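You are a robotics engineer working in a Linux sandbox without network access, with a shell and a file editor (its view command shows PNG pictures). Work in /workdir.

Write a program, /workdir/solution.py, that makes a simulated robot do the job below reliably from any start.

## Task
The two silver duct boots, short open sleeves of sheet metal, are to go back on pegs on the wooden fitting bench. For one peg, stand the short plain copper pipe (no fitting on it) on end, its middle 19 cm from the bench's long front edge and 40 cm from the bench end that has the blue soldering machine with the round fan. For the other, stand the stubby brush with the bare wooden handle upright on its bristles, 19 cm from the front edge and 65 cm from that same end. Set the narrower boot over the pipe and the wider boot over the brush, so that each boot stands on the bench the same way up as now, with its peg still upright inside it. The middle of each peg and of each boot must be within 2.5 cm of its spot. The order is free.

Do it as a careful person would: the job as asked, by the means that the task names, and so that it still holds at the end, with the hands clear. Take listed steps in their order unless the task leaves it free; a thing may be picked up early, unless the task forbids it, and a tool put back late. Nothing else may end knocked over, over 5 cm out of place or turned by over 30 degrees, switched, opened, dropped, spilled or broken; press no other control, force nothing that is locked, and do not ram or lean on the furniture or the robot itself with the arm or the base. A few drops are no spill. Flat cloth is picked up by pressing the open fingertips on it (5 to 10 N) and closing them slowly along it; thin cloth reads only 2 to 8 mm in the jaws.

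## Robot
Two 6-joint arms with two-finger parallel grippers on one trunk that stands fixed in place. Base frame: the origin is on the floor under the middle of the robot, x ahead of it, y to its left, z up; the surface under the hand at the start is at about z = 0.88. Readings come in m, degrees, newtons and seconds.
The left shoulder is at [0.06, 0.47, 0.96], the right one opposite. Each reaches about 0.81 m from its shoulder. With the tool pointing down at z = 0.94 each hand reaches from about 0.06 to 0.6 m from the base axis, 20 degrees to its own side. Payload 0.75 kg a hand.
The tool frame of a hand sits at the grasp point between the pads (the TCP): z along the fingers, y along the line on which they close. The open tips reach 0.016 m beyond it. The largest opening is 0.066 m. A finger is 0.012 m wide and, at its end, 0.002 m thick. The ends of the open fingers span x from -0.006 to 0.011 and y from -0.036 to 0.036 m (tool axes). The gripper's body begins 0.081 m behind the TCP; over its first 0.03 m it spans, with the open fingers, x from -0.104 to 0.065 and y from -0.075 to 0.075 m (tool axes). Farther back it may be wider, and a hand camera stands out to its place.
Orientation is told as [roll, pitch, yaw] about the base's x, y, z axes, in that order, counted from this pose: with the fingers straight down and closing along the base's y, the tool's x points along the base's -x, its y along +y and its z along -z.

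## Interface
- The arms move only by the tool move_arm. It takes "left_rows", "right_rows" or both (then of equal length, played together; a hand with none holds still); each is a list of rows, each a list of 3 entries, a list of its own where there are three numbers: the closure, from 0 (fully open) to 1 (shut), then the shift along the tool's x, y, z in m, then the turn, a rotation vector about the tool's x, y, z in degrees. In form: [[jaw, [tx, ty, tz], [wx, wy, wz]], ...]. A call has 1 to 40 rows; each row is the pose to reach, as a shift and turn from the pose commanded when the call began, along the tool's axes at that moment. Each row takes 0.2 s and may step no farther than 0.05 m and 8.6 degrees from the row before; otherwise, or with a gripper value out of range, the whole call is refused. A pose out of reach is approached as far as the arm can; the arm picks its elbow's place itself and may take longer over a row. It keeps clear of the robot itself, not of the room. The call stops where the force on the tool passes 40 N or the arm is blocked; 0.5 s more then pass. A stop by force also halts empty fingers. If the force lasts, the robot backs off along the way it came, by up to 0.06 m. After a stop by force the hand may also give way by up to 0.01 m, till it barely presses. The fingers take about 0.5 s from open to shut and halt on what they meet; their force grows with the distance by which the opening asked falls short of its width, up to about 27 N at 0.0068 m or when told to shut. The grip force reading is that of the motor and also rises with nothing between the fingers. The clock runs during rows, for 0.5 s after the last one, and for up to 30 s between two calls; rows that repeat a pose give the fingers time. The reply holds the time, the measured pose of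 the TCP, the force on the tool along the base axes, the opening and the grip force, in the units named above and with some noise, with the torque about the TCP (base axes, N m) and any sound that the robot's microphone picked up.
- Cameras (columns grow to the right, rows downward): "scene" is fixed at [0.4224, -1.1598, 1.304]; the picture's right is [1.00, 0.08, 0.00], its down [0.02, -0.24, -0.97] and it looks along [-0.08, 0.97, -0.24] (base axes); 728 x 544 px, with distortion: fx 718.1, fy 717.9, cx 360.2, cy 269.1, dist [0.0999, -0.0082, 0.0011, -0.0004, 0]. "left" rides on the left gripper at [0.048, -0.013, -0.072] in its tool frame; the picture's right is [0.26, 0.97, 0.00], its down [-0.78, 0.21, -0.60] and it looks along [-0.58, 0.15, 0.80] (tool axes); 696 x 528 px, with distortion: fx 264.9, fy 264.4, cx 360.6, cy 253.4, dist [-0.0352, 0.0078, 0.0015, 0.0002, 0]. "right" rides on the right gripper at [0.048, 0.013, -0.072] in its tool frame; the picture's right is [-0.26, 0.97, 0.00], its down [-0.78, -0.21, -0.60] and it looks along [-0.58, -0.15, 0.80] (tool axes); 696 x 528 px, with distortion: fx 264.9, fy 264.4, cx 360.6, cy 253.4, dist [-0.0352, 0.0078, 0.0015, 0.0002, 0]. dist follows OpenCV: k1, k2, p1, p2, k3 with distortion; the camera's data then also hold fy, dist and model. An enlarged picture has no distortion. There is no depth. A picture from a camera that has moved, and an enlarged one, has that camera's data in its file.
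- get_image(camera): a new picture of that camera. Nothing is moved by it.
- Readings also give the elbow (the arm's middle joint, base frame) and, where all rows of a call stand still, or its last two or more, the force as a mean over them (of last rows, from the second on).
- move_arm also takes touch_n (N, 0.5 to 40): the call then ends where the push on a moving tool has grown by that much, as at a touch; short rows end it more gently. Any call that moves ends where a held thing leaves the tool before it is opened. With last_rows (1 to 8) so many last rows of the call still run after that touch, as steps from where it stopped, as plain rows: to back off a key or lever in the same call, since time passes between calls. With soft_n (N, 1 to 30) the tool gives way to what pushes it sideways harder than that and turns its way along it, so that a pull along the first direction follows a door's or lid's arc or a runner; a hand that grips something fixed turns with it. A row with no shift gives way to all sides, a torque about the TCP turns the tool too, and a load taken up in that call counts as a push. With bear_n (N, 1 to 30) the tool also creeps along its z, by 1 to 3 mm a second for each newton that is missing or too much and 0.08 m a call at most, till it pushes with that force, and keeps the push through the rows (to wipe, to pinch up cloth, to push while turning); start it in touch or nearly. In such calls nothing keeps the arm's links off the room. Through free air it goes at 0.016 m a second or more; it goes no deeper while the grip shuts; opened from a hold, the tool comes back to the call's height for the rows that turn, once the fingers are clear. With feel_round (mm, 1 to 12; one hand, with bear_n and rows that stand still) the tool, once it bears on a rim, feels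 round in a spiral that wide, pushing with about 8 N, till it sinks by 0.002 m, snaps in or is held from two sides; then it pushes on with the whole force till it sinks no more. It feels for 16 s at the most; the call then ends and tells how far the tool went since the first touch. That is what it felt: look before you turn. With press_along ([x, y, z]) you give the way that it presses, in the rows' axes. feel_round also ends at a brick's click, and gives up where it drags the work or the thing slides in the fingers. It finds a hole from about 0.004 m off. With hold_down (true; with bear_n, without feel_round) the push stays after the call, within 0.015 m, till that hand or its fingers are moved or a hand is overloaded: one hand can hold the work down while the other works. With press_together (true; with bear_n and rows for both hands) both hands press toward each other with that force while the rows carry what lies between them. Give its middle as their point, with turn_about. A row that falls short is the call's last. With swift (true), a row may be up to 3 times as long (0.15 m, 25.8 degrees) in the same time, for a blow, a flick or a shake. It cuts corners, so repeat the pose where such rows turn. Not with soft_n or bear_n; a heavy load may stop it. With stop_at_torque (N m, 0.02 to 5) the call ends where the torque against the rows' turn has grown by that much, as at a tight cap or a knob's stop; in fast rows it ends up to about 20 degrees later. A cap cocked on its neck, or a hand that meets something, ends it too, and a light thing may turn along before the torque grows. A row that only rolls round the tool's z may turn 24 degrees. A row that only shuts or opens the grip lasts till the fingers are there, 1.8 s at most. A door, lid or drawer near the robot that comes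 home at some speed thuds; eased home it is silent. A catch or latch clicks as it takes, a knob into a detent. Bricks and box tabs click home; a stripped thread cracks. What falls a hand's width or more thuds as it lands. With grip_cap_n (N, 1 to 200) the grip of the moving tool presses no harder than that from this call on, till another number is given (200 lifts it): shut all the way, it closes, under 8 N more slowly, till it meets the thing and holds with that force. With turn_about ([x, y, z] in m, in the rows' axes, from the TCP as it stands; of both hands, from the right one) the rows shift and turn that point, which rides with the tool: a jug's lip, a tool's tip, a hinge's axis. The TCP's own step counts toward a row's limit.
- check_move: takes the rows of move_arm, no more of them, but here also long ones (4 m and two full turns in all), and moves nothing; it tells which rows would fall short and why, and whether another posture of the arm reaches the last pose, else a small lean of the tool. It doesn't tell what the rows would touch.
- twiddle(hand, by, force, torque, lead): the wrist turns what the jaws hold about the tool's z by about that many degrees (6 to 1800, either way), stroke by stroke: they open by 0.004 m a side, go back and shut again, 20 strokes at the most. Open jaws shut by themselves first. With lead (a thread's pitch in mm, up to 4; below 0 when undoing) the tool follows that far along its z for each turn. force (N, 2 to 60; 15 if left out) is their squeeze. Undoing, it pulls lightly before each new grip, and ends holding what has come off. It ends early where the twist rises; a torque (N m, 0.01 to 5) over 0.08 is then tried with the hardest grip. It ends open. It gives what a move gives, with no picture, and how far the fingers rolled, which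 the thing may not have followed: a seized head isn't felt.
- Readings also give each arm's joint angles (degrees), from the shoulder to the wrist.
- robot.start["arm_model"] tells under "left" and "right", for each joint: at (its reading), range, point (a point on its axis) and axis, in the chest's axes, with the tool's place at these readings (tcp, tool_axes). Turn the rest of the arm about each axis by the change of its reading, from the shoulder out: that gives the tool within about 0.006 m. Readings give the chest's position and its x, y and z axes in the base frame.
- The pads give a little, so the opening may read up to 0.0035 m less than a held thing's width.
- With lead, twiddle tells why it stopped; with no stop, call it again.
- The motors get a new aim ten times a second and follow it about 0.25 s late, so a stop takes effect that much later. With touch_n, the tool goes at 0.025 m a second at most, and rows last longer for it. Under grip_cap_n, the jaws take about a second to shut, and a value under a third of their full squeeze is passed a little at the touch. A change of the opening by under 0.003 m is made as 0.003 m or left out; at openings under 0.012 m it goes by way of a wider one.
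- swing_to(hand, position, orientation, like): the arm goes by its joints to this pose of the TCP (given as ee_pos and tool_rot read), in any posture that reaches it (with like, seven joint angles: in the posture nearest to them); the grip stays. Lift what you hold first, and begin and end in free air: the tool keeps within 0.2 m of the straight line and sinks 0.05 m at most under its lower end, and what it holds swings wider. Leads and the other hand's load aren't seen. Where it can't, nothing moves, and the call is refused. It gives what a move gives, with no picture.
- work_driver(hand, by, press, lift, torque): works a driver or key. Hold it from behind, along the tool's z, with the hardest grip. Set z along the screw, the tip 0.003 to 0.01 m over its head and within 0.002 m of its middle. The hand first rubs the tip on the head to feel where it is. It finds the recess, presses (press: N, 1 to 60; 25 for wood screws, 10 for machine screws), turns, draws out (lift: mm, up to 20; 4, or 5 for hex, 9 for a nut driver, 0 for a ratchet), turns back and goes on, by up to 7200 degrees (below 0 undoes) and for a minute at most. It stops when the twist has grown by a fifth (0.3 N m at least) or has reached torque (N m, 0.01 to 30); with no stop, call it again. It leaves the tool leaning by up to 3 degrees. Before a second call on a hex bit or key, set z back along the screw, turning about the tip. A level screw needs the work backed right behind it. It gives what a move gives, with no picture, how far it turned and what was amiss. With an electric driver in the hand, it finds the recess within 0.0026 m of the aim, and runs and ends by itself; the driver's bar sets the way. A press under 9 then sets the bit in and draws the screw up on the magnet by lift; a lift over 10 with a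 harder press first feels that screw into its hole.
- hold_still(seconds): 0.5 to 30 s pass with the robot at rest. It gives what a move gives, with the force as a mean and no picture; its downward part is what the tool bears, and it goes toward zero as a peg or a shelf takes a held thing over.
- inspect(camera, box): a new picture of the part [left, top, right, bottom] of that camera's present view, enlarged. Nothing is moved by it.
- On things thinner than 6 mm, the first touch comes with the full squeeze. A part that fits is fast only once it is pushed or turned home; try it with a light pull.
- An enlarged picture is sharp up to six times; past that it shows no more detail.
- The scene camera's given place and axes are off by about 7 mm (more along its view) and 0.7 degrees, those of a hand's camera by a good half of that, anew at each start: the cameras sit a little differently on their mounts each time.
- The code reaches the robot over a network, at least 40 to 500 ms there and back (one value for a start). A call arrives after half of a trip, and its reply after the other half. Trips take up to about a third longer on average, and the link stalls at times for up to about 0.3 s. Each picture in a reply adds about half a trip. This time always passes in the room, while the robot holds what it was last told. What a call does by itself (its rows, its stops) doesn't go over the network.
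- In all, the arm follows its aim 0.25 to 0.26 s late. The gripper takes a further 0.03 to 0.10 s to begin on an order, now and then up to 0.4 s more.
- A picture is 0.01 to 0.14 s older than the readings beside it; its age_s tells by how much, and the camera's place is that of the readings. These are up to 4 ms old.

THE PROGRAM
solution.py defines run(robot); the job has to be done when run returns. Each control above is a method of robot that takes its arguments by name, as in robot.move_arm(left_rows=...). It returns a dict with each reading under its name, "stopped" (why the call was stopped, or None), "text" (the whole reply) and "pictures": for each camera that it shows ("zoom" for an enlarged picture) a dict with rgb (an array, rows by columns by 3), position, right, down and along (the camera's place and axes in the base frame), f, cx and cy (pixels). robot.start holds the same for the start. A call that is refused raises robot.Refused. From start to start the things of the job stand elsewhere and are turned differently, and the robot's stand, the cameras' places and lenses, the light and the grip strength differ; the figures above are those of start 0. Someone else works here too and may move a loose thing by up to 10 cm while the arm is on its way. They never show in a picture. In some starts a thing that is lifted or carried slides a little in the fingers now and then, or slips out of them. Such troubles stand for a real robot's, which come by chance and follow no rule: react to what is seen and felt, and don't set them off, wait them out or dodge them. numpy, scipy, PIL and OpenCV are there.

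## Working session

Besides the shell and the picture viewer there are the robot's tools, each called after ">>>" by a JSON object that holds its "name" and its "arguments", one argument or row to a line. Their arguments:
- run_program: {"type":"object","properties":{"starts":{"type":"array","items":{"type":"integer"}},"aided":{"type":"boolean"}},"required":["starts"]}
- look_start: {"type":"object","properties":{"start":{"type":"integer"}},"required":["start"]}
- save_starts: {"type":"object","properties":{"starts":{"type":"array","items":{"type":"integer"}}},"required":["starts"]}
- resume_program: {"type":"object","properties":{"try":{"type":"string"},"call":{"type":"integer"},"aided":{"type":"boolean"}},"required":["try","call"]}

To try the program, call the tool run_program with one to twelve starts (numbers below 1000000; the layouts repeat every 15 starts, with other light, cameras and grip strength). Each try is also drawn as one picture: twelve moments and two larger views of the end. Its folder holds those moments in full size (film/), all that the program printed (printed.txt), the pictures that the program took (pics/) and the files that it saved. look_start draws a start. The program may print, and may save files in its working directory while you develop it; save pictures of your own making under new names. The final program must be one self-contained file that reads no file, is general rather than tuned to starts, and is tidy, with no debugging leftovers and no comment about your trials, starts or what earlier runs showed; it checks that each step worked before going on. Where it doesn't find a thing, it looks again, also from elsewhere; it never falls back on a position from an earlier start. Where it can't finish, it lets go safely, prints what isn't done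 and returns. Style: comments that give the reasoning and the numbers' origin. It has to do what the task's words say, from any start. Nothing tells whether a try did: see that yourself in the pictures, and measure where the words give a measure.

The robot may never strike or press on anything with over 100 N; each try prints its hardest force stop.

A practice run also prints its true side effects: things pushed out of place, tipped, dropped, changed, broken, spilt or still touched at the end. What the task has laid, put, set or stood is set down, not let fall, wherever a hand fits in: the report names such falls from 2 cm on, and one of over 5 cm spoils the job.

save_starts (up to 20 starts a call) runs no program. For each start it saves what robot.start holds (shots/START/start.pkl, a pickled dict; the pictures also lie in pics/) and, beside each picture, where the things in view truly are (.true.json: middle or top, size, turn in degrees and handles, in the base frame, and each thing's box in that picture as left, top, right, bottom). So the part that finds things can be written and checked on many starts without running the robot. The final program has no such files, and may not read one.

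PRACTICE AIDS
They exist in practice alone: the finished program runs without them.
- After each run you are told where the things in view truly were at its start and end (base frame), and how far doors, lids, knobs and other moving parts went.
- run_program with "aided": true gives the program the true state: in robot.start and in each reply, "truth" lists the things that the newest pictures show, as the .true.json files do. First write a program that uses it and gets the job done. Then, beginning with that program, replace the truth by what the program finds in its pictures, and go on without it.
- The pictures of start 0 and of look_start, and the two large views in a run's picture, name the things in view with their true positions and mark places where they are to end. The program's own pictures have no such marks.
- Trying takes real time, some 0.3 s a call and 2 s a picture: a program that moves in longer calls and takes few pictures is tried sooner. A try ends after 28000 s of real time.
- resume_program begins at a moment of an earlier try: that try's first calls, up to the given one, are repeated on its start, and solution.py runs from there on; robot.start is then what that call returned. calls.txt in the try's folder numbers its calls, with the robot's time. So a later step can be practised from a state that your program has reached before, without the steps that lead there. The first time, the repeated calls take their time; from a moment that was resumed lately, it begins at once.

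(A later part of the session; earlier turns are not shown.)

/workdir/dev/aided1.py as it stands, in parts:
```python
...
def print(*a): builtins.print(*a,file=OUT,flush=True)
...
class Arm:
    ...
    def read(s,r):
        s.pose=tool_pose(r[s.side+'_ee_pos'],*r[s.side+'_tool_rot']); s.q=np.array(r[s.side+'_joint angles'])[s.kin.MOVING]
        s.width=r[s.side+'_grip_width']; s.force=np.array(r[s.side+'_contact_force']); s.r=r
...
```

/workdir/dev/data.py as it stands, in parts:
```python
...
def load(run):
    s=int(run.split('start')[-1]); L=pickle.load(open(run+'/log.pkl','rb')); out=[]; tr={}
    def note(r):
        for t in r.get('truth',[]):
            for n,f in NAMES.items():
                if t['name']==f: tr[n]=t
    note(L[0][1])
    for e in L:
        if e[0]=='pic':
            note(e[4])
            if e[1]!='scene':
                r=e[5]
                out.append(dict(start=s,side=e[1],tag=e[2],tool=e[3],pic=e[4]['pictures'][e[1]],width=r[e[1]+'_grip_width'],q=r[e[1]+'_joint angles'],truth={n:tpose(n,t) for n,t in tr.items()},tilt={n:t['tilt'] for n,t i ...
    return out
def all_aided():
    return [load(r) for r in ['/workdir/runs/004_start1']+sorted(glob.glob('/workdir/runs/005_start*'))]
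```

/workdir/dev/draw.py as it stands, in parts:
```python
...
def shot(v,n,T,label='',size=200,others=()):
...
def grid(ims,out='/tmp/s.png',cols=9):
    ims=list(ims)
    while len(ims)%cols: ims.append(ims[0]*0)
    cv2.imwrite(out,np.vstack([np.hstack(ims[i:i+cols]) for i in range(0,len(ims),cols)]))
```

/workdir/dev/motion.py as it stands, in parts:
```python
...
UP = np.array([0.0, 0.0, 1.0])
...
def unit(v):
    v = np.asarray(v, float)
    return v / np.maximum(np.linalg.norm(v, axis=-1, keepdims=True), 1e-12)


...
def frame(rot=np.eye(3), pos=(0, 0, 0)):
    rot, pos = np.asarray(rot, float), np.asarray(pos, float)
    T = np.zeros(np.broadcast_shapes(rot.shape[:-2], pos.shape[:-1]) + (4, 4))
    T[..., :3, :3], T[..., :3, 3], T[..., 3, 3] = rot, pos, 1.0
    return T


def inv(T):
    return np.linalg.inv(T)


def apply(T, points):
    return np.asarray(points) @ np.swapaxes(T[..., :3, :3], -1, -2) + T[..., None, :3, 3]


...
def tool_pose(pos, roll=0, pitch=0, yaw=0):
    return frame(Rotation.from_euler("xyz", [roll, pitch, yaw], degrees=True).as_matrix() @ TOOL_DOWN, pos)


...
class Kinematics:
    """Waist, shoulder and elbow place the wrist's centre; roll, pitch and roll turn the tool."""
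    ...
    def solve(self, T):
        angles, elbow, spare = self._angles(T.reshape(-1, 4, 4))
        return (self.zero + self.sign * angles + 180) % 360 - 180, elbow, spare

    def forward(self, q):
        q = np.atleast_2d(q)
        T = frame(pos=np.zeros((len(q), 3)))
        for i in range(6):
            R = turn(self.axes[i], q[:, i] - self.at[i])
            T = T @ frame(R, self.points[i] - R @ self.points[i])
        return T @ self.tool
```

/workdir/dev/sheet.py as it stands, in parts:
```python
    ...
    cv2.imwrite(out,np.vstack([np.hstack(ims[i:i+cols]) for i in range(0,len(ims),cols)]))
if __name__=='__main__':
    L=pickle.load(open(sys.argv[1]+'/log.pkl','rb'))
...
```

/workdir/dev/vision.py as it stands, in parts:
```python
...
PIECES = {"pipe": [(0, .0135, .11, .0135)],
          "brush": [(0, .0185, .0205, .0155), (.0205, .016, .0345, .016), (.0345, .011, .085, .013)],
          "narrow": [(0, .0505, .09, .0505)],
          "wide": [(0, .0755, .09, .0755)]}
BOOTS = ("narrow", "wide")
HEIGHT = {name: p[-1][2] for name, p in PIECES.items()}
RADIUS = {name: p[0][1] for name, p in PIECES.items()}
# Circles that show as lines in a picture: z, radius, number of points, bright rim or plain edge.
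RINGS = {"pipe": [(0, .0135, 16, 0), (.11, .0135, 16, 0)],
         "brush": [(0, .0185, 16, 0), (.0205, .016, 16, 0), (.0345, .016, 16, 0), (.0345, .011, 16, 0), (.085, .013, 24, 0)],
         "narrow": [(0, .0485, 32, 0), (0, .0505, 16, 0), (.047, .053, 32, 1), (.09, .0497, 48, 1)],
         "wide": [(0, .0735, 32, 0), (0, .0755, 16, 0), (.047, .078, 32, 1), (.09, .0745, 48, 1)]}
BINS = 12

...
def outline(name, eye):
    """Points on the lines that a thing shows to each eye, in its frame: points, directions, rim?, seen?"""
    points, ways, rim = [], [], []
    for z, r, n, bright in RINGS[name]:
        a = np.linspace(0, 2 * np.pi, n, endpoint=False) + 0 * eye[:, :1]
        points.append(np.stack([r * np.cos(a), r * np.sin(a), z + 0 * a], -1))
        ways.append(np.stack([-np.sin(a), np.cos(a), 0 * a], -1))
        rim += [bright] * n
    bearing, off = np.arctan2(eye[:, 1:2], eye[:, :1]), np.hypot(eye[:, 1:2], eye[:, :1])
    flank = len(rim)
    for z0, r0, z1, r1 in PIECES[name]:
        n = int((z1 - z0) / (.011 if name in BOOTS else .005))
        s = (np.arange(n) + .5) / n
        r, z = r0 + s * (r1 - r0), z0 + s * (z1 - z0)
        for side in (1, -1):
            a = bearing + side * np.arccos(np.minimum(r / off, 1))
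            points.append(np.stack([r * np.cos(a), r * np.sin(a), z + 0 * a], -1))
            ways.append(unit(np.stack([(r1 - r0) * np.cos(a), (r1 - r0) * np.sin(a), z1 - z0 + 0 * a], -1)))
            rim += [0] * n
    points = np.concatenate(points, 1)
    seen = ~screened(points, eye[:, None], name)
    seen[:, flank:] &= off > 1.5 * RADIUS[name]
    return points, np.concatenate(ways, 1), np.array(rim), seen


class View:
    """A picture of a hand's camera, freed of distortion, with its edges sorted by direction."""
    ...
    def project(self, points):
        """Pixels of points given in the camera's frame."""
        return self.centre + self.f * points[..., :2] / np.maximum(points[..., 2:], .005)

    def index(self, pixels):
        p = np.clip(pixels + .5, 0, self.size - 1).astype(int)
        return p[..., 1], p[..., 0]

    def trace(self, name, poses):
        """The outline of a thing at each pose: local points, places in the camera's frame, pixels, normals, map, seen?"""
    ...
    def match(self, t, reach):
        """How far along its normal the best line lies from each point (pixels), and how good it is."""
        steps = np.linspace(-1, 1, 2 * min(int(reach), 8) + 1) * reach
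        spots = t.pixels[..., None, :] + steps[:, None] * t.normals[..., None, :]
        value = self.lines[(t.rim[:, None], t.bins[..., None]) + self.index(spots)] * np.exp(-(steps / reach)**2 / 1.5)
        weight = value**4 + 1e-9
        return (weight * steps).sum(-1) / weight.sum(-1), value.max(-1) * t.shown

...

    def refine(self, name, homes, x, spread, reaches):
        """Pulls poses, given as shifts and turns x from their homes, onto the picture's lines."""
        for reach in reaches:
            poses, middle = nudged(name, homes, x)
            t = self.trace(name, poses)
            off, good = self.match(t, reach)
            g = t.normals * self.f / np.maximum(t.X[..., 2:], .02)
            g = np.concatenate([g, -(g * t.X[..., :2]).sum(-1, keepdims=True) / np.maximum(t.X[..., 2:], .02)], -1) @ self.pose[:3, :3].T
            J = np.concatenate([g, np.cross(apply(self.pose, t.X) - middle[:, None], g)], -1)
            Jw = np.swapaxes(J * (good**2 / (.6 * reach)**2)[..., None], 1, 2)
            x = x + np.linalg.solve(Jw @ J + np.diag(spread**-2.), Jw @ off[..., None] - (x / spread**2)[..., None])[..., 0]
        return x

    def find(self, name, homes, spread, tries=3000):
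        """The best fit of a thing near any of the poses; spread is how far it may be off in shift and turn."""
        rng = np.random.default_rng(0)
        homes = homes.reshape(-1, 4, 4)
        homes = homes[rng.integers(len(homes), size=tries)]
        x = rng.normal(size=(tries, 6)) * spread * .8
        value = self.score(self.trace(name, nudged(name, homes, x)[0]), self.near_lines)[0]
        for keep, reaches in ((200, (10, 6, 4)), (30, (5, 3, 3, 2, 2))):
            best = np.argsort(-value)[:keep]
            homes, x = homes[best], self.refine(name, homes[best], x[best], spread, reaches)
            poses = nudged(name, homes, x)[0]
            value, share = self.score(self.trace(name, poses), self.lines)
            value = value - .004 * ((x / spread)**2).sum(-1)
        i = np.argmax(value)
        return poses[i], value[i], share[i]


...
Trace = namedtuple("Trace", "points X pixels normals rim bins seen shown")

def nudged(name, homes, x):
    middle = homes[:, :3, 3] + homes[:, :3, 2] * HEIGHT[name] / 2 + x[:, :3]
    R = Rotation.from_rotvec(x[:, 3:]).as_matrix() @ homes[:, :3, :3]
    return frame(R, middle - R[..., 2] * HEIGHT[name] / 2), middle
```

View /tmp/s.png

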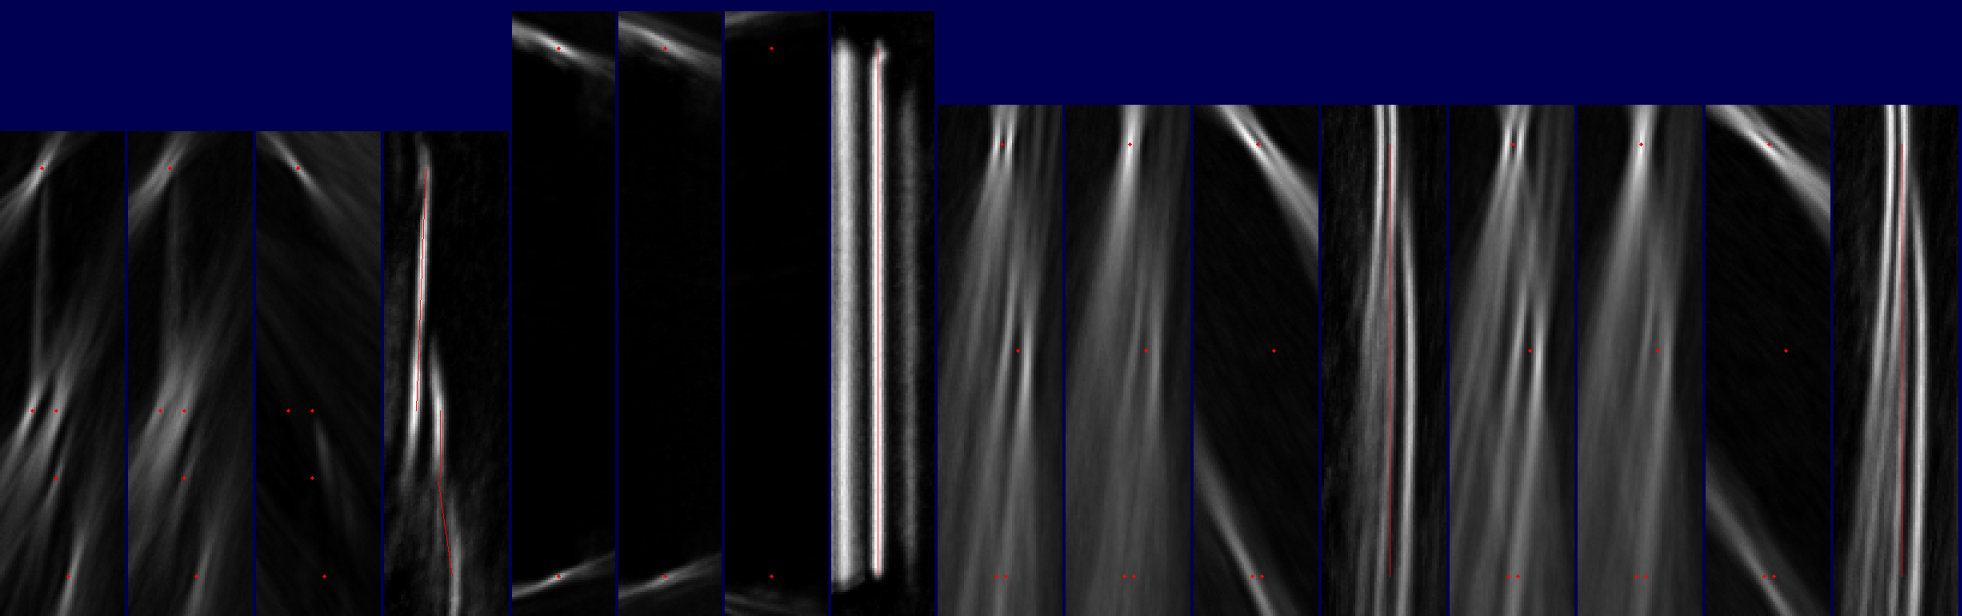

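```bash
cd /workdir/dev; python - <<'E'
s=open('vision.py').read()
a=s.index('RINGS ='); b=s.index('BINS =')
s=s[:a]+'''RINGS = {"pipe": [(0, .0135, 16, 0), (.11, .0135, 16, 0)],
         "brush": [(0, .0192, 12, 0), (.0205, .016, 8, 0), (.0345, .016, 16, 0), (.0345, .011, 16, 0), (.085, .013, 24, 0)],
         "narrow": [(0, .049, 32, 0), (.045, .0553, 32, 0), (.09, .05, 48, 1)],
         "wide": [(0, .074, 32, 0), (.045, .0803, 32, 0), (.09, .075, 48, 1)]}
'''+s[b:]
s=s.replace('(0, .0505, .09, .0505)','(0, .051, .09, .051)').replace('(0, .0755, .09, .0755)','(0, .076, .09, .076)').replace('(0, .0185, .0205, .0155)','(0, .0192, .0205, .0162)')
s=s.replace("off > 1.5 * RADIUS[name]","off > 2.5 * RADIUS[name]")
a=s.index('    def refine'); b=s.index('    def find')
s=s[:a]+'''    def pull(self, name, poses, reach):
        """Weighted equations J (shift, turn about the middle) = off that would bring the outline onto the lines."""
        t = self.trace(name, poses)
        off, good = self.match(t, reach)
        depth = np.maximum(t.X[..., 2:], .02)
        g = t.normals * self.f / depth
        g = np.concatenate([g, -(g * t.X[..., :2]).sum(-1, keepdims=True) / depth], -1) @ self.pose[:3, :3].T
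        J = np.concatenate([g, np.cross(apply(self.pose, t.X) - middle(name, poses)[:, None], g)], -1)
        weight = good / (.6 * reach)
        return J * weight[..., None], off * weight

    def refine(self, name, homes, x, spread, reaches):
        """Pulls poses, given as shifts and turns x from their homes, onto the picture's lines."""
        for reach in reaches:
            J, off = self.pull(name, nudged(name, homes, x), reach)
            Jt = np.swapaxes(J, 1, 2)
            x = x + np.linalg.solve(Jt @ J + np.diag(spread**-2.), Jt @ off[..., None] - (x / spread**2)[..., None])[..., 0]
        return x

    def bench_edge(self, across, offsets, lengths, height):
        """Rays to two points of the longest straight line with wood on its `across` side only, or None."""
        along = np.abs(np.cross(UP, across))
        D, S = np.meshgrid(offsets, lengths, indexing="ij")
        X = apply(inv(self.pose), D[..., None] * across + S[..., None] * along + height * UP)
        at = self.index(self.project(X))
        shown = self.free[at] & (X[..., 2] > .05)
        warmth = 1 + (self.colour[..., 1] + self.colour[..., 2])[at] / (self.wood[1] + self.wood[2])
        wood = shown & (warmth > .6) & (self.colour[..., 0][at] > -1)
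        other = shown & ~wood
        step = wood.copy()
        for k in range(1, 7):
            step &= np.roll(wood, -k, 0) & np.roll(other, k, 0)
        d, s = D[7:-7][step[7:-7]], S[7:-7][step[7:-7]]
        if len(d) < 25:
            return None
        slopes = np.arange(-.25, .25, .005)[:, None, None]
        tried = np.random.default_rng(0).integers(len(d), size=100)[:, None]
        near = np.abs(d - d[tried] - slopes * (s - s[tried])).reshape(-1, len(d)) < .004
        near = near[np.argmax(near.sum(1))]
        if near.sum() < 25:
            return None
        s = s[near]
        X = apply(inv(self.pose), np.polyval(np.polyfit(s, d[near], 1), s)[:, None] * across + s[:, None] * along + height * UP)
        pixels = self.project(X)
        ends = pixels[[np.argmin(s), np.argmax(s)]]
        normal = unit((ends[1] - ends[0])[::-1] * [1, -1])
        direction = np.full(len(s), int(round(np.arctan2(normal[1], normal[0]) * BINS / np.pi)) % BINS)
        off, good = self.match(Trace(None, X, pixels, normal + 0 * pixels, 0 * direction, direction, True, True), 3)
        share = np.linalg.norm(pixels - ends[0], axis=1) / np.linalg.norm(ends[1] - ends[0])
        ends = ends + np.polyval(np.polyfit(share, off, 1, w=good + .01), [0, 1])[:, None] * normal
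        return unit(np.column_stack([(ends - self.centre) / self.f, [1, 1]]))

'''+s[b:]
s=s.replace("nudged(name, homes, x)[0]","nudged(name, homes, x)")
a=s.index('def nudged')
s=s[:a]+'''def middle(name, poses):
    return poses[..., :3, 3] + poses[..., :3, 2] * HEIGHT[name] / 2


def nudged(name, homes, x):
    R = Rotation.from_rotvec(x[:, 3:]).as_matrix() @ homes[:, :3, :3]
    return frame(R, middle(name, homes) + x[:, :3] - R[..., 2] * HEIGHT[name] / 2)
'''
open('vision.py','w').write(s)
E
cat > meas.py <<'E'
"""true camera pose per recorded picture, from things with known truth + bench edges"""
import pickle,time,sys
from draw import *
from scipy.optimize import least_squares
from multiprocessing import Pool
cv2.setNumThreads(1)
A=pickle.load(open('/tmp/A.pkl','rb'))
def one(d):
    v=View(d['pic'],d['tool'],d['width']); S={}; E={}
    for n,T0 in d['truth'].items():
        t=v.trace(n,T0[None])
        if t.shown.sum()<.6*t.seen.sum(): continue
        dist=np.linalg.norm(T0[:3,3]-v.pose[:3,3]); s=.008+.025*dist
        T,val,share=v.find(n,T0,np.array([s,s,s,.05,.05,.05]))
        if val>(.13 if n=='brush' else .2) and share>.6:
            J,off=v.pull(n,T[None],2); S[n]=(T,J[0],off[0],val)
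    for k,(ac,o,l) in enumerate((([1,0,0],np.arange(.05,.45,.003),np.arange(-.8,.8,.005)),([0,1,0],np.arange(-.9,-.3,.003),np.arange(.1,.7,.004)))):
        e=v.bench_edge(np.array(ac,float),o,l,.88)
        if e is not None: E[k]=e
    return dict(S=S,E=E,pose=v.pose,**{k:d[k] for k in d if k!='pic'})
if __name__=='__main__':
    ds=[d for run in A for d in run if d['tag'].split('_')[-1] in('survey','park','high','hover','after','end')]
    with Pool(2) as p: M=p.map(one,ds)
    pickle.dump(M,open('/tmp/M.pkl','wb'))
E
time python meas.py
cat > t.py <<'E'
import pickle
from vision import *
from scipy.optimize import least_squares
np.set_printoptions(suppress=True,linewidth=200,precision=1)
M=pickle.load(open('/tmp/M.pkl','rb'))
def corr(x,about): 
    R=Rotation.from_rotvec(x[3:]).as_matrix(); return frame(R,about+x[:3]-R@about)
def res(x,m,parts=False):
    C=corr(x,m['tool'][:3,3]); r={}
    for n,(T,J,off,val) in m['S'].items():
        P=inv(C)@m['truth'][n]
        dl=np.r_[middle(n,P)-middle(n,T),np.cross(T[:3,2],P[:3,2])]
        r[n]=(J@dl-off)*.4
    cam=C@m['pose']
    for k,e in m['E'].items():
        nrm=unit(np.cross(np.eye(3)[1-k],m['corner']-cam[:3,3])); r[k]=e@cam[:3,:3].T@nrm*265
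    r['p']=x/np.array([.02]*3+[.1]*3)
    return r if parts else np.concatenate(list(r.values()))
out=[]
for m in M:
    s=least_squares(res,np.zeros(6),args=(m,),loss='soft_l1'); cov=np.linalg.inv(s.jac.T@s.jac); sd=np.sqrt(np.diag(cov))
    r=res(s.x,m,True); m['x']=s.x; m['sd']=sd; m['cost']=s.cost
    if m['start'] in (0,11,7):
        print(m['start'],m['side'][0],m['tag'].ljust(12),s.x[:3]*1000,np.degrees(s.x[3:]),'sd %.1f %.1f'%(sd[:3].max()*1000,np.degrees(sd[3:]).max()),' '.join(f"{str(k)[0]}:{np.linalg.norm(v):.0f}" for k,v in r.items() if k!='p'))
pickle.dump(M,open('/tmp/M2.pkl','wb'))
E
python t.py
```

```text
0 l survey       [-6.9  2.3  2.9] [0.7 1.6 2.8] sd 3.0 0.7 b:1 w:1 0:1
0 l park         [-3.6 -0.  -0. ] [-0.   1.5  2.6] sd 20.0 5.7 0:0
0 r survey       [-1.5 -0.4 -1.2] [-0.1 -0.2 -0.2] sd 2.3 0.6 p:1 b:1 n:2 0:1 1:0
0 r survey       [1.  0.1 2.8] [-0.1  0.5 -0.1] sd 12.3 1.8 p:0 0:0 1:0
0 r survey       [0.5 1.8 2.6] [-0.5  0.2 -0. ] sd 12.8 1.9 p:0 1:0
0 r park         [-0.4 -3.3  0.9] [ 0.3  0.2 -0.1] sd 4.5 0.9 n:1 0:0 1:0
0 l brush_high   [ 1.1 12.   0.9] [0.3 3.5 3.1] sd 1.6 0.6 b:1 n:1 0:0
0 l brush_hover  [ 1.2 14.   1.1] [-0.   3.7  3.8] sd 1.4 0.6 b:1 0:1 1:0
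0 l brush_after  [-5.9 11.7  1.6] [-1.1  2.2  0.5] sd 5.9 5.7 b:1
0 r pipe_high    [ 0.5 -1.3 -2. ] [-0.3  0.5 -0.1] sd 11.5 4.7 p:0
0 r pipe_hover   [ 0.5 -2.7 -1.4] [-0.2  1.1 -0.1] sd 5.0 5.6 p:1
0 r pipe_after   [0. 0. 0.] [0. 0. 0.] sd 20.0 5.7 
0 r narrow_high  [ 0.2 -0.4  4.3] [-0.6  0.2 -0.3] sd 1.3 0.6 p:2 b:1 n:2
0 r narrow_hover [ 0.3 -2.2  1.2] [-0.1 -0.4 -0.1] sd 0.8 0.5 p:4 b:1 n:3
0 r narrow_after [ 0.5 -0.1  4.6] [-0.6  0.1 -0. ] sd 1.4 0.5 p:2 b:1 n:2 w:1 0:2
0 l wide_high    [-4.1  6.5  4.3] [-0.6  1.7  3.6] sd 1.1 0.4 b:1 n:1 w:1 0:1 1:1
0 l wide_hover   [-1.  11.   5.6] [-0.7  2.4  0.7] sd 5.4 5.5 w:1
0 l wide_after   [ 0.3 10.   6.9] [-0.4  2.1  2.6] sd 1.4 0.4 b:1 w:1 0:0 1:1
0 l end          [-3.7  0.   0. ] [0.  1.5 2.6] sd 20.0 5.7 0:0
0 r end          [ 2.1 -0.5  0.2] [-0.3  0.6 -0.1] sd 19.6 3.0 0:0 1:0
11 l survey       [-4.1 -2.7  6.9] [ 0.7 -2.2  0.2] sd 11.0 4.3 w:1
11 l park         [0. 0. 0.] [0. 0. 0.] sd 20.0 5.7 
11 r survey       [-2.6  4.3  0.2] [-0.7 -0.6  3.9] sd 2.9 0.7 p:1 n:2 0:1 1:1
11 r survey       [-3.4 -5.4  3.1] [ 1.3 -0.6  4.3] sd 3.6 0.7 n:1 0:1 1:0
11 r survey       [ 1.6 -3.3  2.8] [0.8 0.9 3.8] sd 2.5 0.8 p:2 n:1 1:0
11 r park         [-4.8 -5.1  4. ] [ 1.1 -0.5  4.1] sd 4.3 0.8 n:1 0:1 1:0
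11 l brush_high   [-8.3  3.1 10.6] [-0.8 -2.4  1.6] sd 2.5 0.8 p:2 b:2
11 l brush_hover  [-7.9  2.1  7.9] [-1.2 -2.6  1.5] sd 1.8 0.8 p:2 b:1
11 l brush_after  [-3.2  1.9  8.7] [ 1.1 -1.7  1. ] sd 2.7 0.8 p:1 b:1 0:1
11 r pipe_high    [ 1.1  4.6 -1.2] [0.2 0.6 3.9] sd 1.5 0.6 p:1 n:2 0:2
11 r pipe_hover   [-0.5  2.4 -1.4] [0.2 0.6 3.6] sd 5.1 5.5 p:1
11 r pipe_after   [-1.9  5.6  1.4] [-2.2  2.7  2.8] sd 2.7 0.8 n:1 0:24 1:0
11 r narrow_high  [-2.4 -1.7  5.9] [ 0.5 -0.2  4.3] sd 1.3 0.9 n:1 1:0
11 r narrow_hover [-2.  -0.6  5. ] [ 0.4 -0.1  4.3] sd 0.9 1.2 n:1 1:0
11 r narrow_after [-1.6 -0.4  5. ] [ 0.2 -0.3  4.5] sd 1.5 1.4 p:4 n:1 1:0
11 l wide_high    [-1.2 -1.   8.2] [ 1.  -1.8  0. ] sd 5.6 5.4 w:1
11 l wide_hover   [0. 0. 0.] [0. 0. 0.] sd 20.0 5.7 
11 l wide_after   [ 0.3 -6.3  9. ] [ 1.7 -1.7  2.1] sd 1.5 0.6 b:2 n:2 w:2 1:2
11 l end          [0. 0. 0.] [0. 0. 0.] sd 20.0 5.7 
11 r end          [-0.2  0.  -0. ] [0.1 0.4 4. ] sd 19.6 3.0 0:0 1:0
7 l survey       [ 0.4 -6.1  1.7] [ 2.1 -2.  -0.4] sd 5.1 1.3 w:1 0:0
7 l park         [-0.4  4.8  2.5] [ 3.2 -0.7 -0.4] sd 14.6 3.9 w:1
7 r survey       [-0.5  6.9  0.7] [-2.  -1.8  3.8] sd 2.2 0.5 p:1 b:1 n:1 0:1 1:0
7 r survey       [-1.6  2.9  5.1] [-3.3 -0.5  3.8] sd 3.0 0.8 p:1 n:2 1:1
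7 r survey       [0.3 4.4 4.7] [-3.5 -0.3  4.2] sd 3.0 0.8 p:1 n:1 1:1
7 r park         [-5.  -0.6  7.9] [-2.6 -1.6  3.8] sd 3.9 1.0 n:1 0:1 1:1
7 l brush_high   [-4.8 -1.8 -1.4] [ 1.7 -2.7 -0.2] sd 2.1 0.7 p:1 b:1 0:0 1:1
7 l brush_hover  [-4.9 -2.2 -1.5] [ 1.8 -2.4 -1.4] sd 1.5 0.9 p:0 b:1
7 l brush_after  [-5.3 -2.2  1.5] [ 2.1 -2.3 -0.1] sd 6.5 5.7 b:1
7 r pipe_high    [ 2.6  1.7 -1.7] [-0.1 -0.1  4.2] sd 4.3 1.5 p:0 0:0
7 r pipe_hover   [ 1.6  2.  -2.6] [0.2 0.8 4.7] sd 5.1 5.5 p:1
7 r pipe_after   [-122.9   -1.6   -0.4] [-3.6  2.3 -3.2] sd 20.0 2.4 0:0 1:0
7 r narrow_high  [-6.2 -6.7  3.8] [-3.6 -2.3  4.2] sd 1.3 0.5 p:1 n:2 0:1
7 r narrow_hover [-6.2 -6.9  2.3] [-3.5 -2.3  4.7] sd 0.8 0.4 p:2 n:2 0:1
7 r narrow_after [ 2.8 -2.8  4.2] [-1.5 -2.4  4.6] sd 1.3 0.3 p:1 b:1 n:2 0:1
7 l wide_high    [0.  1.1 0.5] [ 1.9 -3.5 -0.8] sd 1.4 0.5 w:1 0:1 1:0
7 l wide_hover   [ 0.   1.7 -0.8] [ 1.9 -3.4 -1.5] sd 1.2 0.5 w:1 0:2 1:1
7 l wide_after   [-0.6  3.3  0. ] [ 1.7 -3.6 -0.1] sd 1.7 0.8 b:1 w:1 0:1
7 l end          [ 0.7 -0.  -0.1] [-0.  -0.3 -0.1] sd 20.0 5.7 0:0
7 r end          [-0.8 -5.1  2.7] [-2.3 -0.7  3.8] sd 19.4 2.9 0:0 1:0
real	0m40.495s
user	1m12.571s
sys	0m5.169s
```

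```bash
cd /workdir/dev; cat > t.py <<'E'
import pickle,glob
from vision import *
from scipy.optimize import least_squares
np.set_printoptions(suppress=True,linewidth=200,precision=1)
M=pickle.load(open('/tmp/M2.pkl','rb'))
def res(cam,m):
    C=cam@inv(m['pose']); r=[]
    for n,(T,J,off,val) in m['S'].items():
        P=inv(C)@m['truth'][n]
        dl=np.r_[middle(n,P)-middle(n,T),np.cross(T[:3,2],P[:3,2])]
        r.append((J@dl-off)*.4)
    for k,e in m['E'].items():
        nrm=unit(np.cross(np.eye(3)[1-k],m['corner']-cam[:3,3])); r.append(e@cam[:3,:3].T@nrm*265)
    return np.concatenate(r)
def fr(x): return frame(Rotation.from_rotvec(x[3:]).as_matrix(),x[:3])
allx=[];allv=[]
for s in (0,1,2,3,6,7,9,11,13):
    st=pickle.load(open(f'/workdir/shots/{s}/start.pkl','rb'))
    for side in ('left','right'):
        kin=Kinematics(st['arm_model'][side],frame(np.array(st['chest axes']).T,st['chest position']))
        ms=[m for m in M if m['start']==s and m['side']==side and (m['S'] or m['E']) and m['cost']<15 and not(m['tag']=='pipe_after')]
        Hs=[]
        for m in ms:
            f=lambda x:res(m['tool']@fr(x)@inv(m['tool'])@m['pose'],m)
            o=least_squares(lambda x:np.r_[f(x),x/np.array([.02]*3+[.1]*3)],np.zeros(6))
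            J=o.jac[:-6]; r0=o.fun[:-6]
            # add view noise
            H=J.T@J+1e-9*np.eye(6); xh=o.x-np.linalg.solve(H,J.T@r0)
            Cn=np.diag(np.array([.0015]*3+[.005]*3)**2)
            W=H@np.linalg.inv(np.eye(6)+Cn@H); w,V=np.linalg.eigh((W+W.T)/2); L=(V*np.sqrt(np.maximum(w,0))).T
            q=np.array(m['q'])[kin.MOVING]; T=kin.forward(q)[0]; Jq=[]
            for i in range(6):
                D=inv(T)@kin.forward(q+np.eye(6)[i]*.01)[0]; Jq.append(np.r_[D[:3,3],Rotation.from_matrix(D[:3,:3]).as_rotvec()]/.01)
            Hs.append((L,xh,np.array(Jq).T,m,(w>4e2).sum()))
        line=f"{s:2d} {side[0]} n={sum(h[4] for h in Hs)}"
        for mode in ('none','tool','joint','both'):
            sq=2.5 if mode in('joint','both') else 1e-3; sm=np.array([.003]*3+[.005]*3) if mode=='both' else np.array([.01]*3+[.06]*3) if mode=='tool' else np.ones(6)*1e-6
            Amat=np.vstack([L@np.hstack([Jq,np.eye(6)]) for L,xh,Jq,m,_ in Hs]+[np.diag(1/np.r_[[sq]*6,sm])]); b=np.concatenate([L@xh for L,xh,*_ in Hs]+[np.zeros(12)])
            x=np.linalg.lstsq(Amat,b,rcond=None)[0]; line+=f" {mode} {np.sum((Amat@x-b)**2):5.0f}"
        print(line,x[:6],x[6:9]*1000,np.degrees(x[9:])); allx.append(x)
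x=np.array(allx); print(x.mean(0)[:6],x.std(0)[:6],x.mean(0)[6:]*1000,x.std(0)[6:]*1000)
E
python t.py
```

```text
 0 l n=44 none   994 tool   207 joint    64 both    27 [-1.2 -0.1  0.4  2.   1.   2.1] [ 2.7 -0.1 -6.4] [-0.3 -0.  -0. ]
 0 r n=53 none    32 tool    16 joint    18 both    16 [-0.  -0.1  0.1 -0.1  0.   0. ] [ 0.2 -1.  -1.3] [-0.1  0.2  0. ]
 1 l n=50 none   248 tool    38 joint    45 both    35 [-0.2 -0.2  0.3 -0.1  0.6 -1.1] [ 0.5 -2.  -3.7] [-0.2  0.4  0. ]
 1 r n=55 none   147 tool    36 joint    22 both    22 [ 0.3  0.4 -0.6 -0.8  0.9 -0.8] [ 0.5  0.6 -0.9] [-0.1 -0.  -0. ]
 2 l n=44 none   184 tool    40 joint    17 both    14 [-0.6 -0.4  0.6  1.7 -0.1 -1.2] [-1.5  1.1  0.6] [0.1 0.  0. ]
 2 r n=55 none   492 tool    43 joint    28 both    25 [ 0.3  0.4  0.5 -1.  -0.2 -2. ] [1.1 0.2 2.5] [-0.  0. -0.]
 3 l n=28 none   381 tool   105 joint    15 both    11 [-1.5 -0.5  0.1  2.6  1.3 -0.2] [ 2.5  0.2 -1.7] [ 0.1 -0.1  0. ]
 3 r n=72 none   896 tool   195 joint    67 both    58 [ 1.3 -0.7  0.6 -2.8 -2.   1.3] [1.7 0.2 1.8] [-0.3 -0.4  0. ]
 6 l n=50 none   169 tool    62 joint    72 both    63 [-0.2 -0.  -0.3  0.6  0.4  1.1] [-0.7  2.8 -0.7] [-0.1  0.5 -0. ]
 6 r n=54 none  2283 tool   112 joint    71 both    39 [ 0.4  1.2 -1.1 -1.6  1.9 -4.4] [ 3.9  2.3 -5.3] [ 0.3  0.2 -0.1]
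 7 l n=48 none   446 tool   176 joint    49 both    19 [ 1.3  0.4 -0.4 -3.2 -0.1  0.1] [ 2.4 -3.9 -0.8] [-0.2  0.5 -0. ]
 7 r n=56 none  1738 tool   423 joint   108 both    44 [ 1.5 -0.1 -0.1 -2.8 -0.4 -3.3] [ 2.1  3.9 -3.2] [ 0.4  0.4 -0. ]
 9 l n=28 none   627 tool    71 joint    15 both    11 [-0.3 -0.9  0.5  1.8 -0.3  3.5] [ 1.4 -1.5 -1.1] [-0.1 -0.2 -0. ]
 9 r n=73 none   992 tool   244 joint   120 both    37 [ 1.   0.1 -0.3 -2.2  0.1 -2.2] [-3.3  4.6  4.2] [-0.  -0.2 -0. ]
11 l n=34 none   275 tool    84 joint    78 both    57 [ 0.8 -0.2  0.2 -2.1 -1.4  1.9] [ 0.6 -1.1 -6.3] [-0.2  0.4 -0. ]
11 r n=56 none   883 tool    43 joint    50 both    43 [ 0.1  0.5 -0.4 -0.   0.3 -3.9] [ 2.   0.2 -4.2] [-0.2 -0.2 -0.1]
13 l n=50 none   529 tool    49 joint    88 both    31 [-0.1  0.   0.2 -0.2  0.7  1.5] [ 3.9 -2.4 -7.7] [-0.1  0.  -0. ]
13 r n=52 none   650 tool   126 joint    55 both    38 [-0.5  0.2 -0.3  2.4 -0.8 -1.3] [ 2.3 -4.   2.2] [-0.1 -0.1 -0. ]
[ 0.1  0.  -0.  -0.3  0.1 -0.5] [0.8 0.5 0.5 1.8 0.9 2.1] [ 1.2 -0.  -1.8 -1.   1.3 -0.3] [1.8 2.3 3.3 3.2 4.5 0.4]
```

```bash
cd /workdir/dev
cat > t.py <<'E'
import pickle,glob
from motion import *
import matplotlib; matplotlib.use('Agg'); import matplotlib.pyplot as plt
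np.set_printoptions(suppress=True,linewidth=200,precision=1)
fig,ax=plt.subplots(4,6,figsize=(20,11))
for row,(s,side) in enumerate(((3,'right'),(11,'right'),(6,'left'),(7,'left'))):
    L=pickle.load(open(f'/workdir/runs/005_start{s}/log.pkl','rb')); st=L[0][1]
    kin=Kinematics(st['arm_model'][side],frame(np.array(st['chest axes']).T,st['chest position']))
    qp=np.array(st[side+'_joint angles'])[kin.MOVING]; X=[];Y=[];C=[]
    off=np.eye(4)
    for e in L:
        if e[0]=='move' and e[1]==side:
            r=e[4]; q=np.array(r[side+'_joint angles'])[kin.MOVING]; T=tool_pose(r[side+'_ee_pos'],*r[side+'_tool_rot'])
            if r['stopped']: off=inv(e[3])@T; qp=q; print(s,side,e[2],r['stopped'][:60]); break
            qc=kin.solve(e[3]@off)[0][0]; qc=qc[np.argmin(np.abs(qc-q).max(1))]
            X.append(q-qp);Y.append(qc-q); qp=q
    X=np.array(X);Y=np.array(Y)
    for j in range(6): ax[row,j].scatter(np.arcsinh(X[:,j]),Y[:,j],c=np.arange(len(X))); ax[row,j].grid()
plt.tight_layout();plt.savefig('/tmp/s.png',dpi=70)
E
python t.py
```

```text
Traceback (most recent call last):
  File "/workdir/dev/t.py", line 3, in <module>
    import matplotlib; matplotlib.use('Agg'); import matplotlib.pyplot as plt
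    ^^^^^^^^^^^^^^^^^
ModuleNotFoundError: No module named 'matplotlib'
```

View /tmp/s.png

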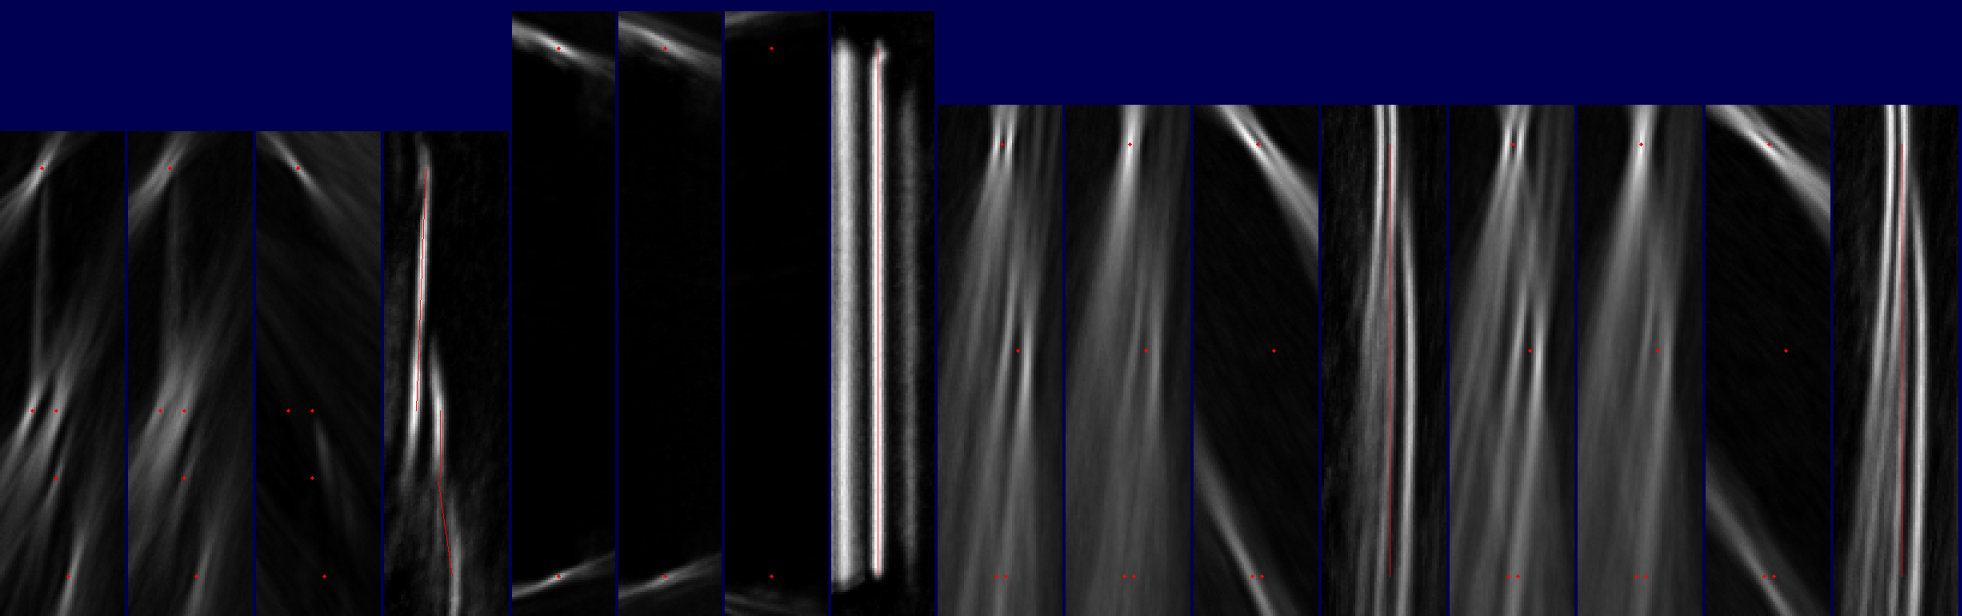

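```bash
cd /workdir/dev; cat >> draw.py <<'E'
def scatter(x,y,xr,yr,size=(280,230),c=None):
    im=np.full((size[1],size[0],3),255,np.uint8)
    f=lambda a,b:(int((a-xr[0])/(xr[1]-xr[0])*size[0]),int((yr[1]-b)/(yr[1]-yr[0])*size[1]))
    for g in range(int(np.ceil(yr[0])),int(yr[1])+1): cv2.line(im,f(xr[0],g),f(xr[1],g),(0,0,0) if g==0 else (210,210,210))
    cv2.line(im,f(0,yr[0]),f(0,yr[1]),(0,0,0)); cv2.rectangle(im,(0,0),(size[0]-1,size[1]-1),(0,0,0))
    for i,(a,b) in enumerate(zip(x,y)):
        k=i/len(x) if c is None else c[i]; cv2.circle(im,f(a,b),2,(255*(1-k),0,255*k),-1)
    return im
E
python - <<'E'
s=open('t.py').read()
s=s.replace("import matplotlib; matplotlib.use('Agg'); import matplotlib.pyplot as plt","from draw import *").replace("fig,ax=plt.subplots(4,6,figsize=(20,11))","ims=[]")
s=s.replace("ax[row,j].scatter(np.arcsinh(X[:,j]),Y[:,j],c=np.arange(len(X))); ax[row,j].grid()","ims.append(scatter(np.arcsinh(X[:,j]),Y[:,j],(-5.5,5.5),(-3.2,3.2)))").replace("plt.tight_layout();plt.savefig('/tmp/s.png',dpi=70)","grid(ims,cols=6)")
open('t.py','w').write(s)
E
python t.py
```

```text
3 right touch stopped in row 2 (right hand): the force on the tool changed
11 right touch stopped in row 6 (right hand): the force on the tool changed
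6 left touch stopped in row 10 (left hand): the force on the tool changed
7 left touch stopped in row 2 (left hand): the force on the tool changed 
```

View /tmp/s.png

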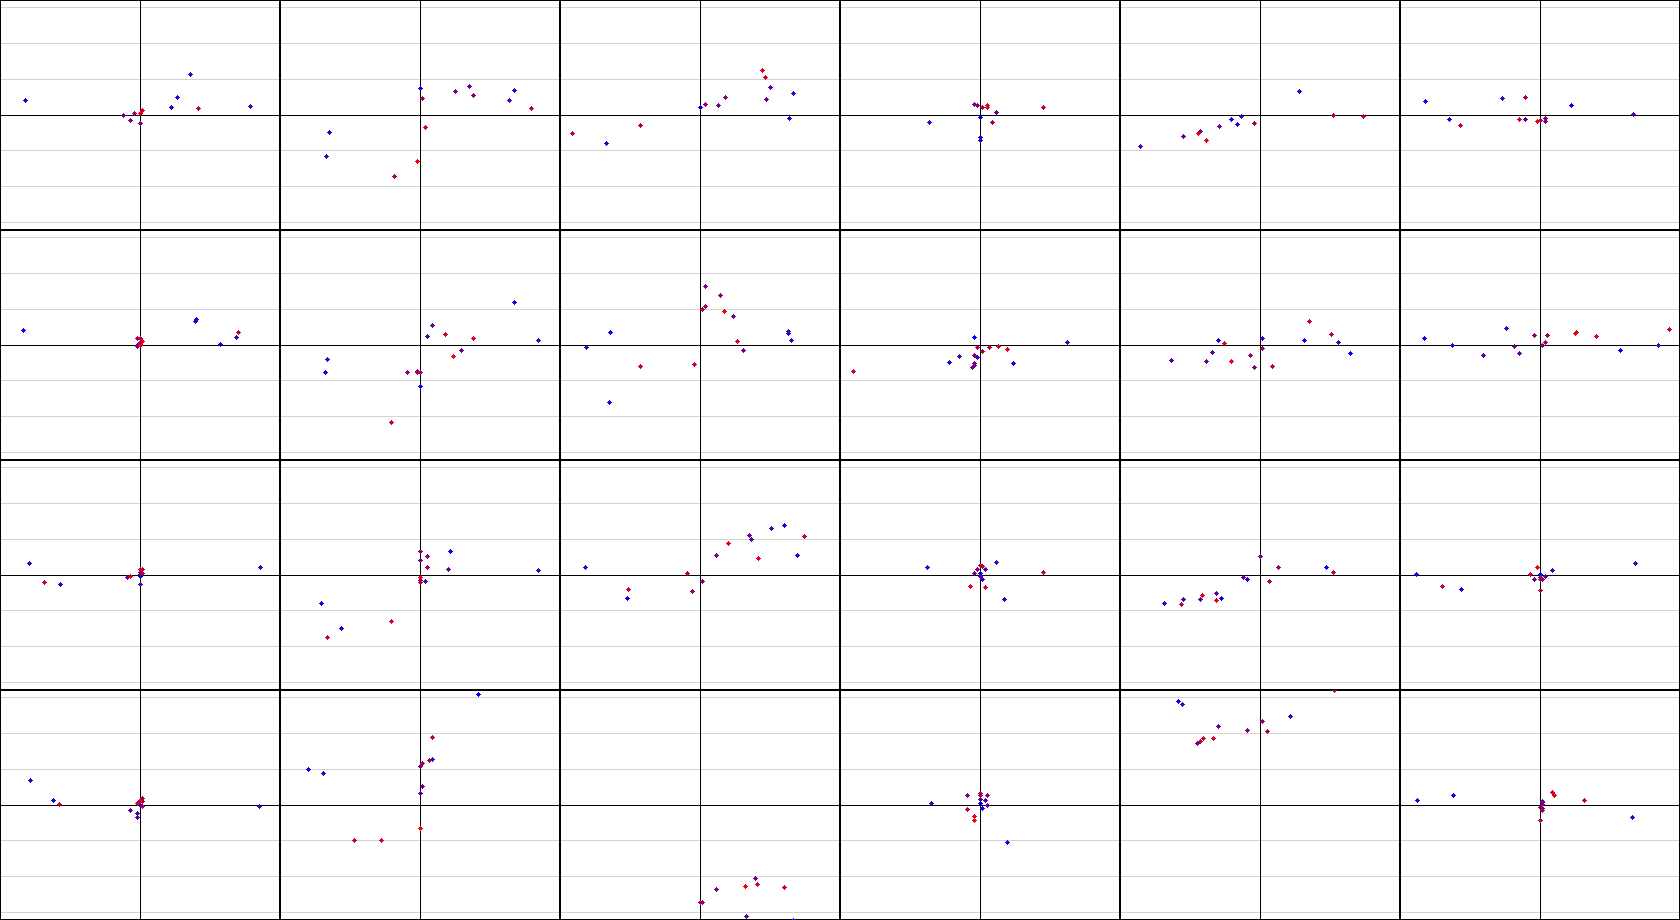

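```bash
cd /workdir/dev; cat > t.py <<'E'
import pickle,time,sys
from draw import *
A=pickle.load(open('/tmp/A.pkl','rb'))
ims=[]
for n,tag in (('brush','lifted'),('pipe','lifted'),('pipe','low'),('narrow','lifted'),('narrow','low'),('wide','low')):
  for run in A:
    d=[d for d in run if d['tag']==n+'_'+tag][0]
    v=View(d['pic'],d['tool'],d['width'])
    T0=d['truth'][n]
    if n=='pipe':
        g=[e for e in run if e['tag']=='pipe_gripped'][0]; T0=d['tool']@inv(g['tool'])@g['truth'][n]
    T,val,share=v.find(n,T0,np.array([.008,.008,.008,.1,.1,.1]))
    e=(middle(n,T)-middle(n,d['truth'][n]))*1000
    ims.append(shot(v,n,T,f"{d['start']} {val:.2f} {share:.2f}\n{e.round().astype(int)} {np.degrees(np.arccos(T[2,2])):.1f} {d['tilt'][n]}"))
grid(ims)
E
python t.py
```

```text
(no output)
```

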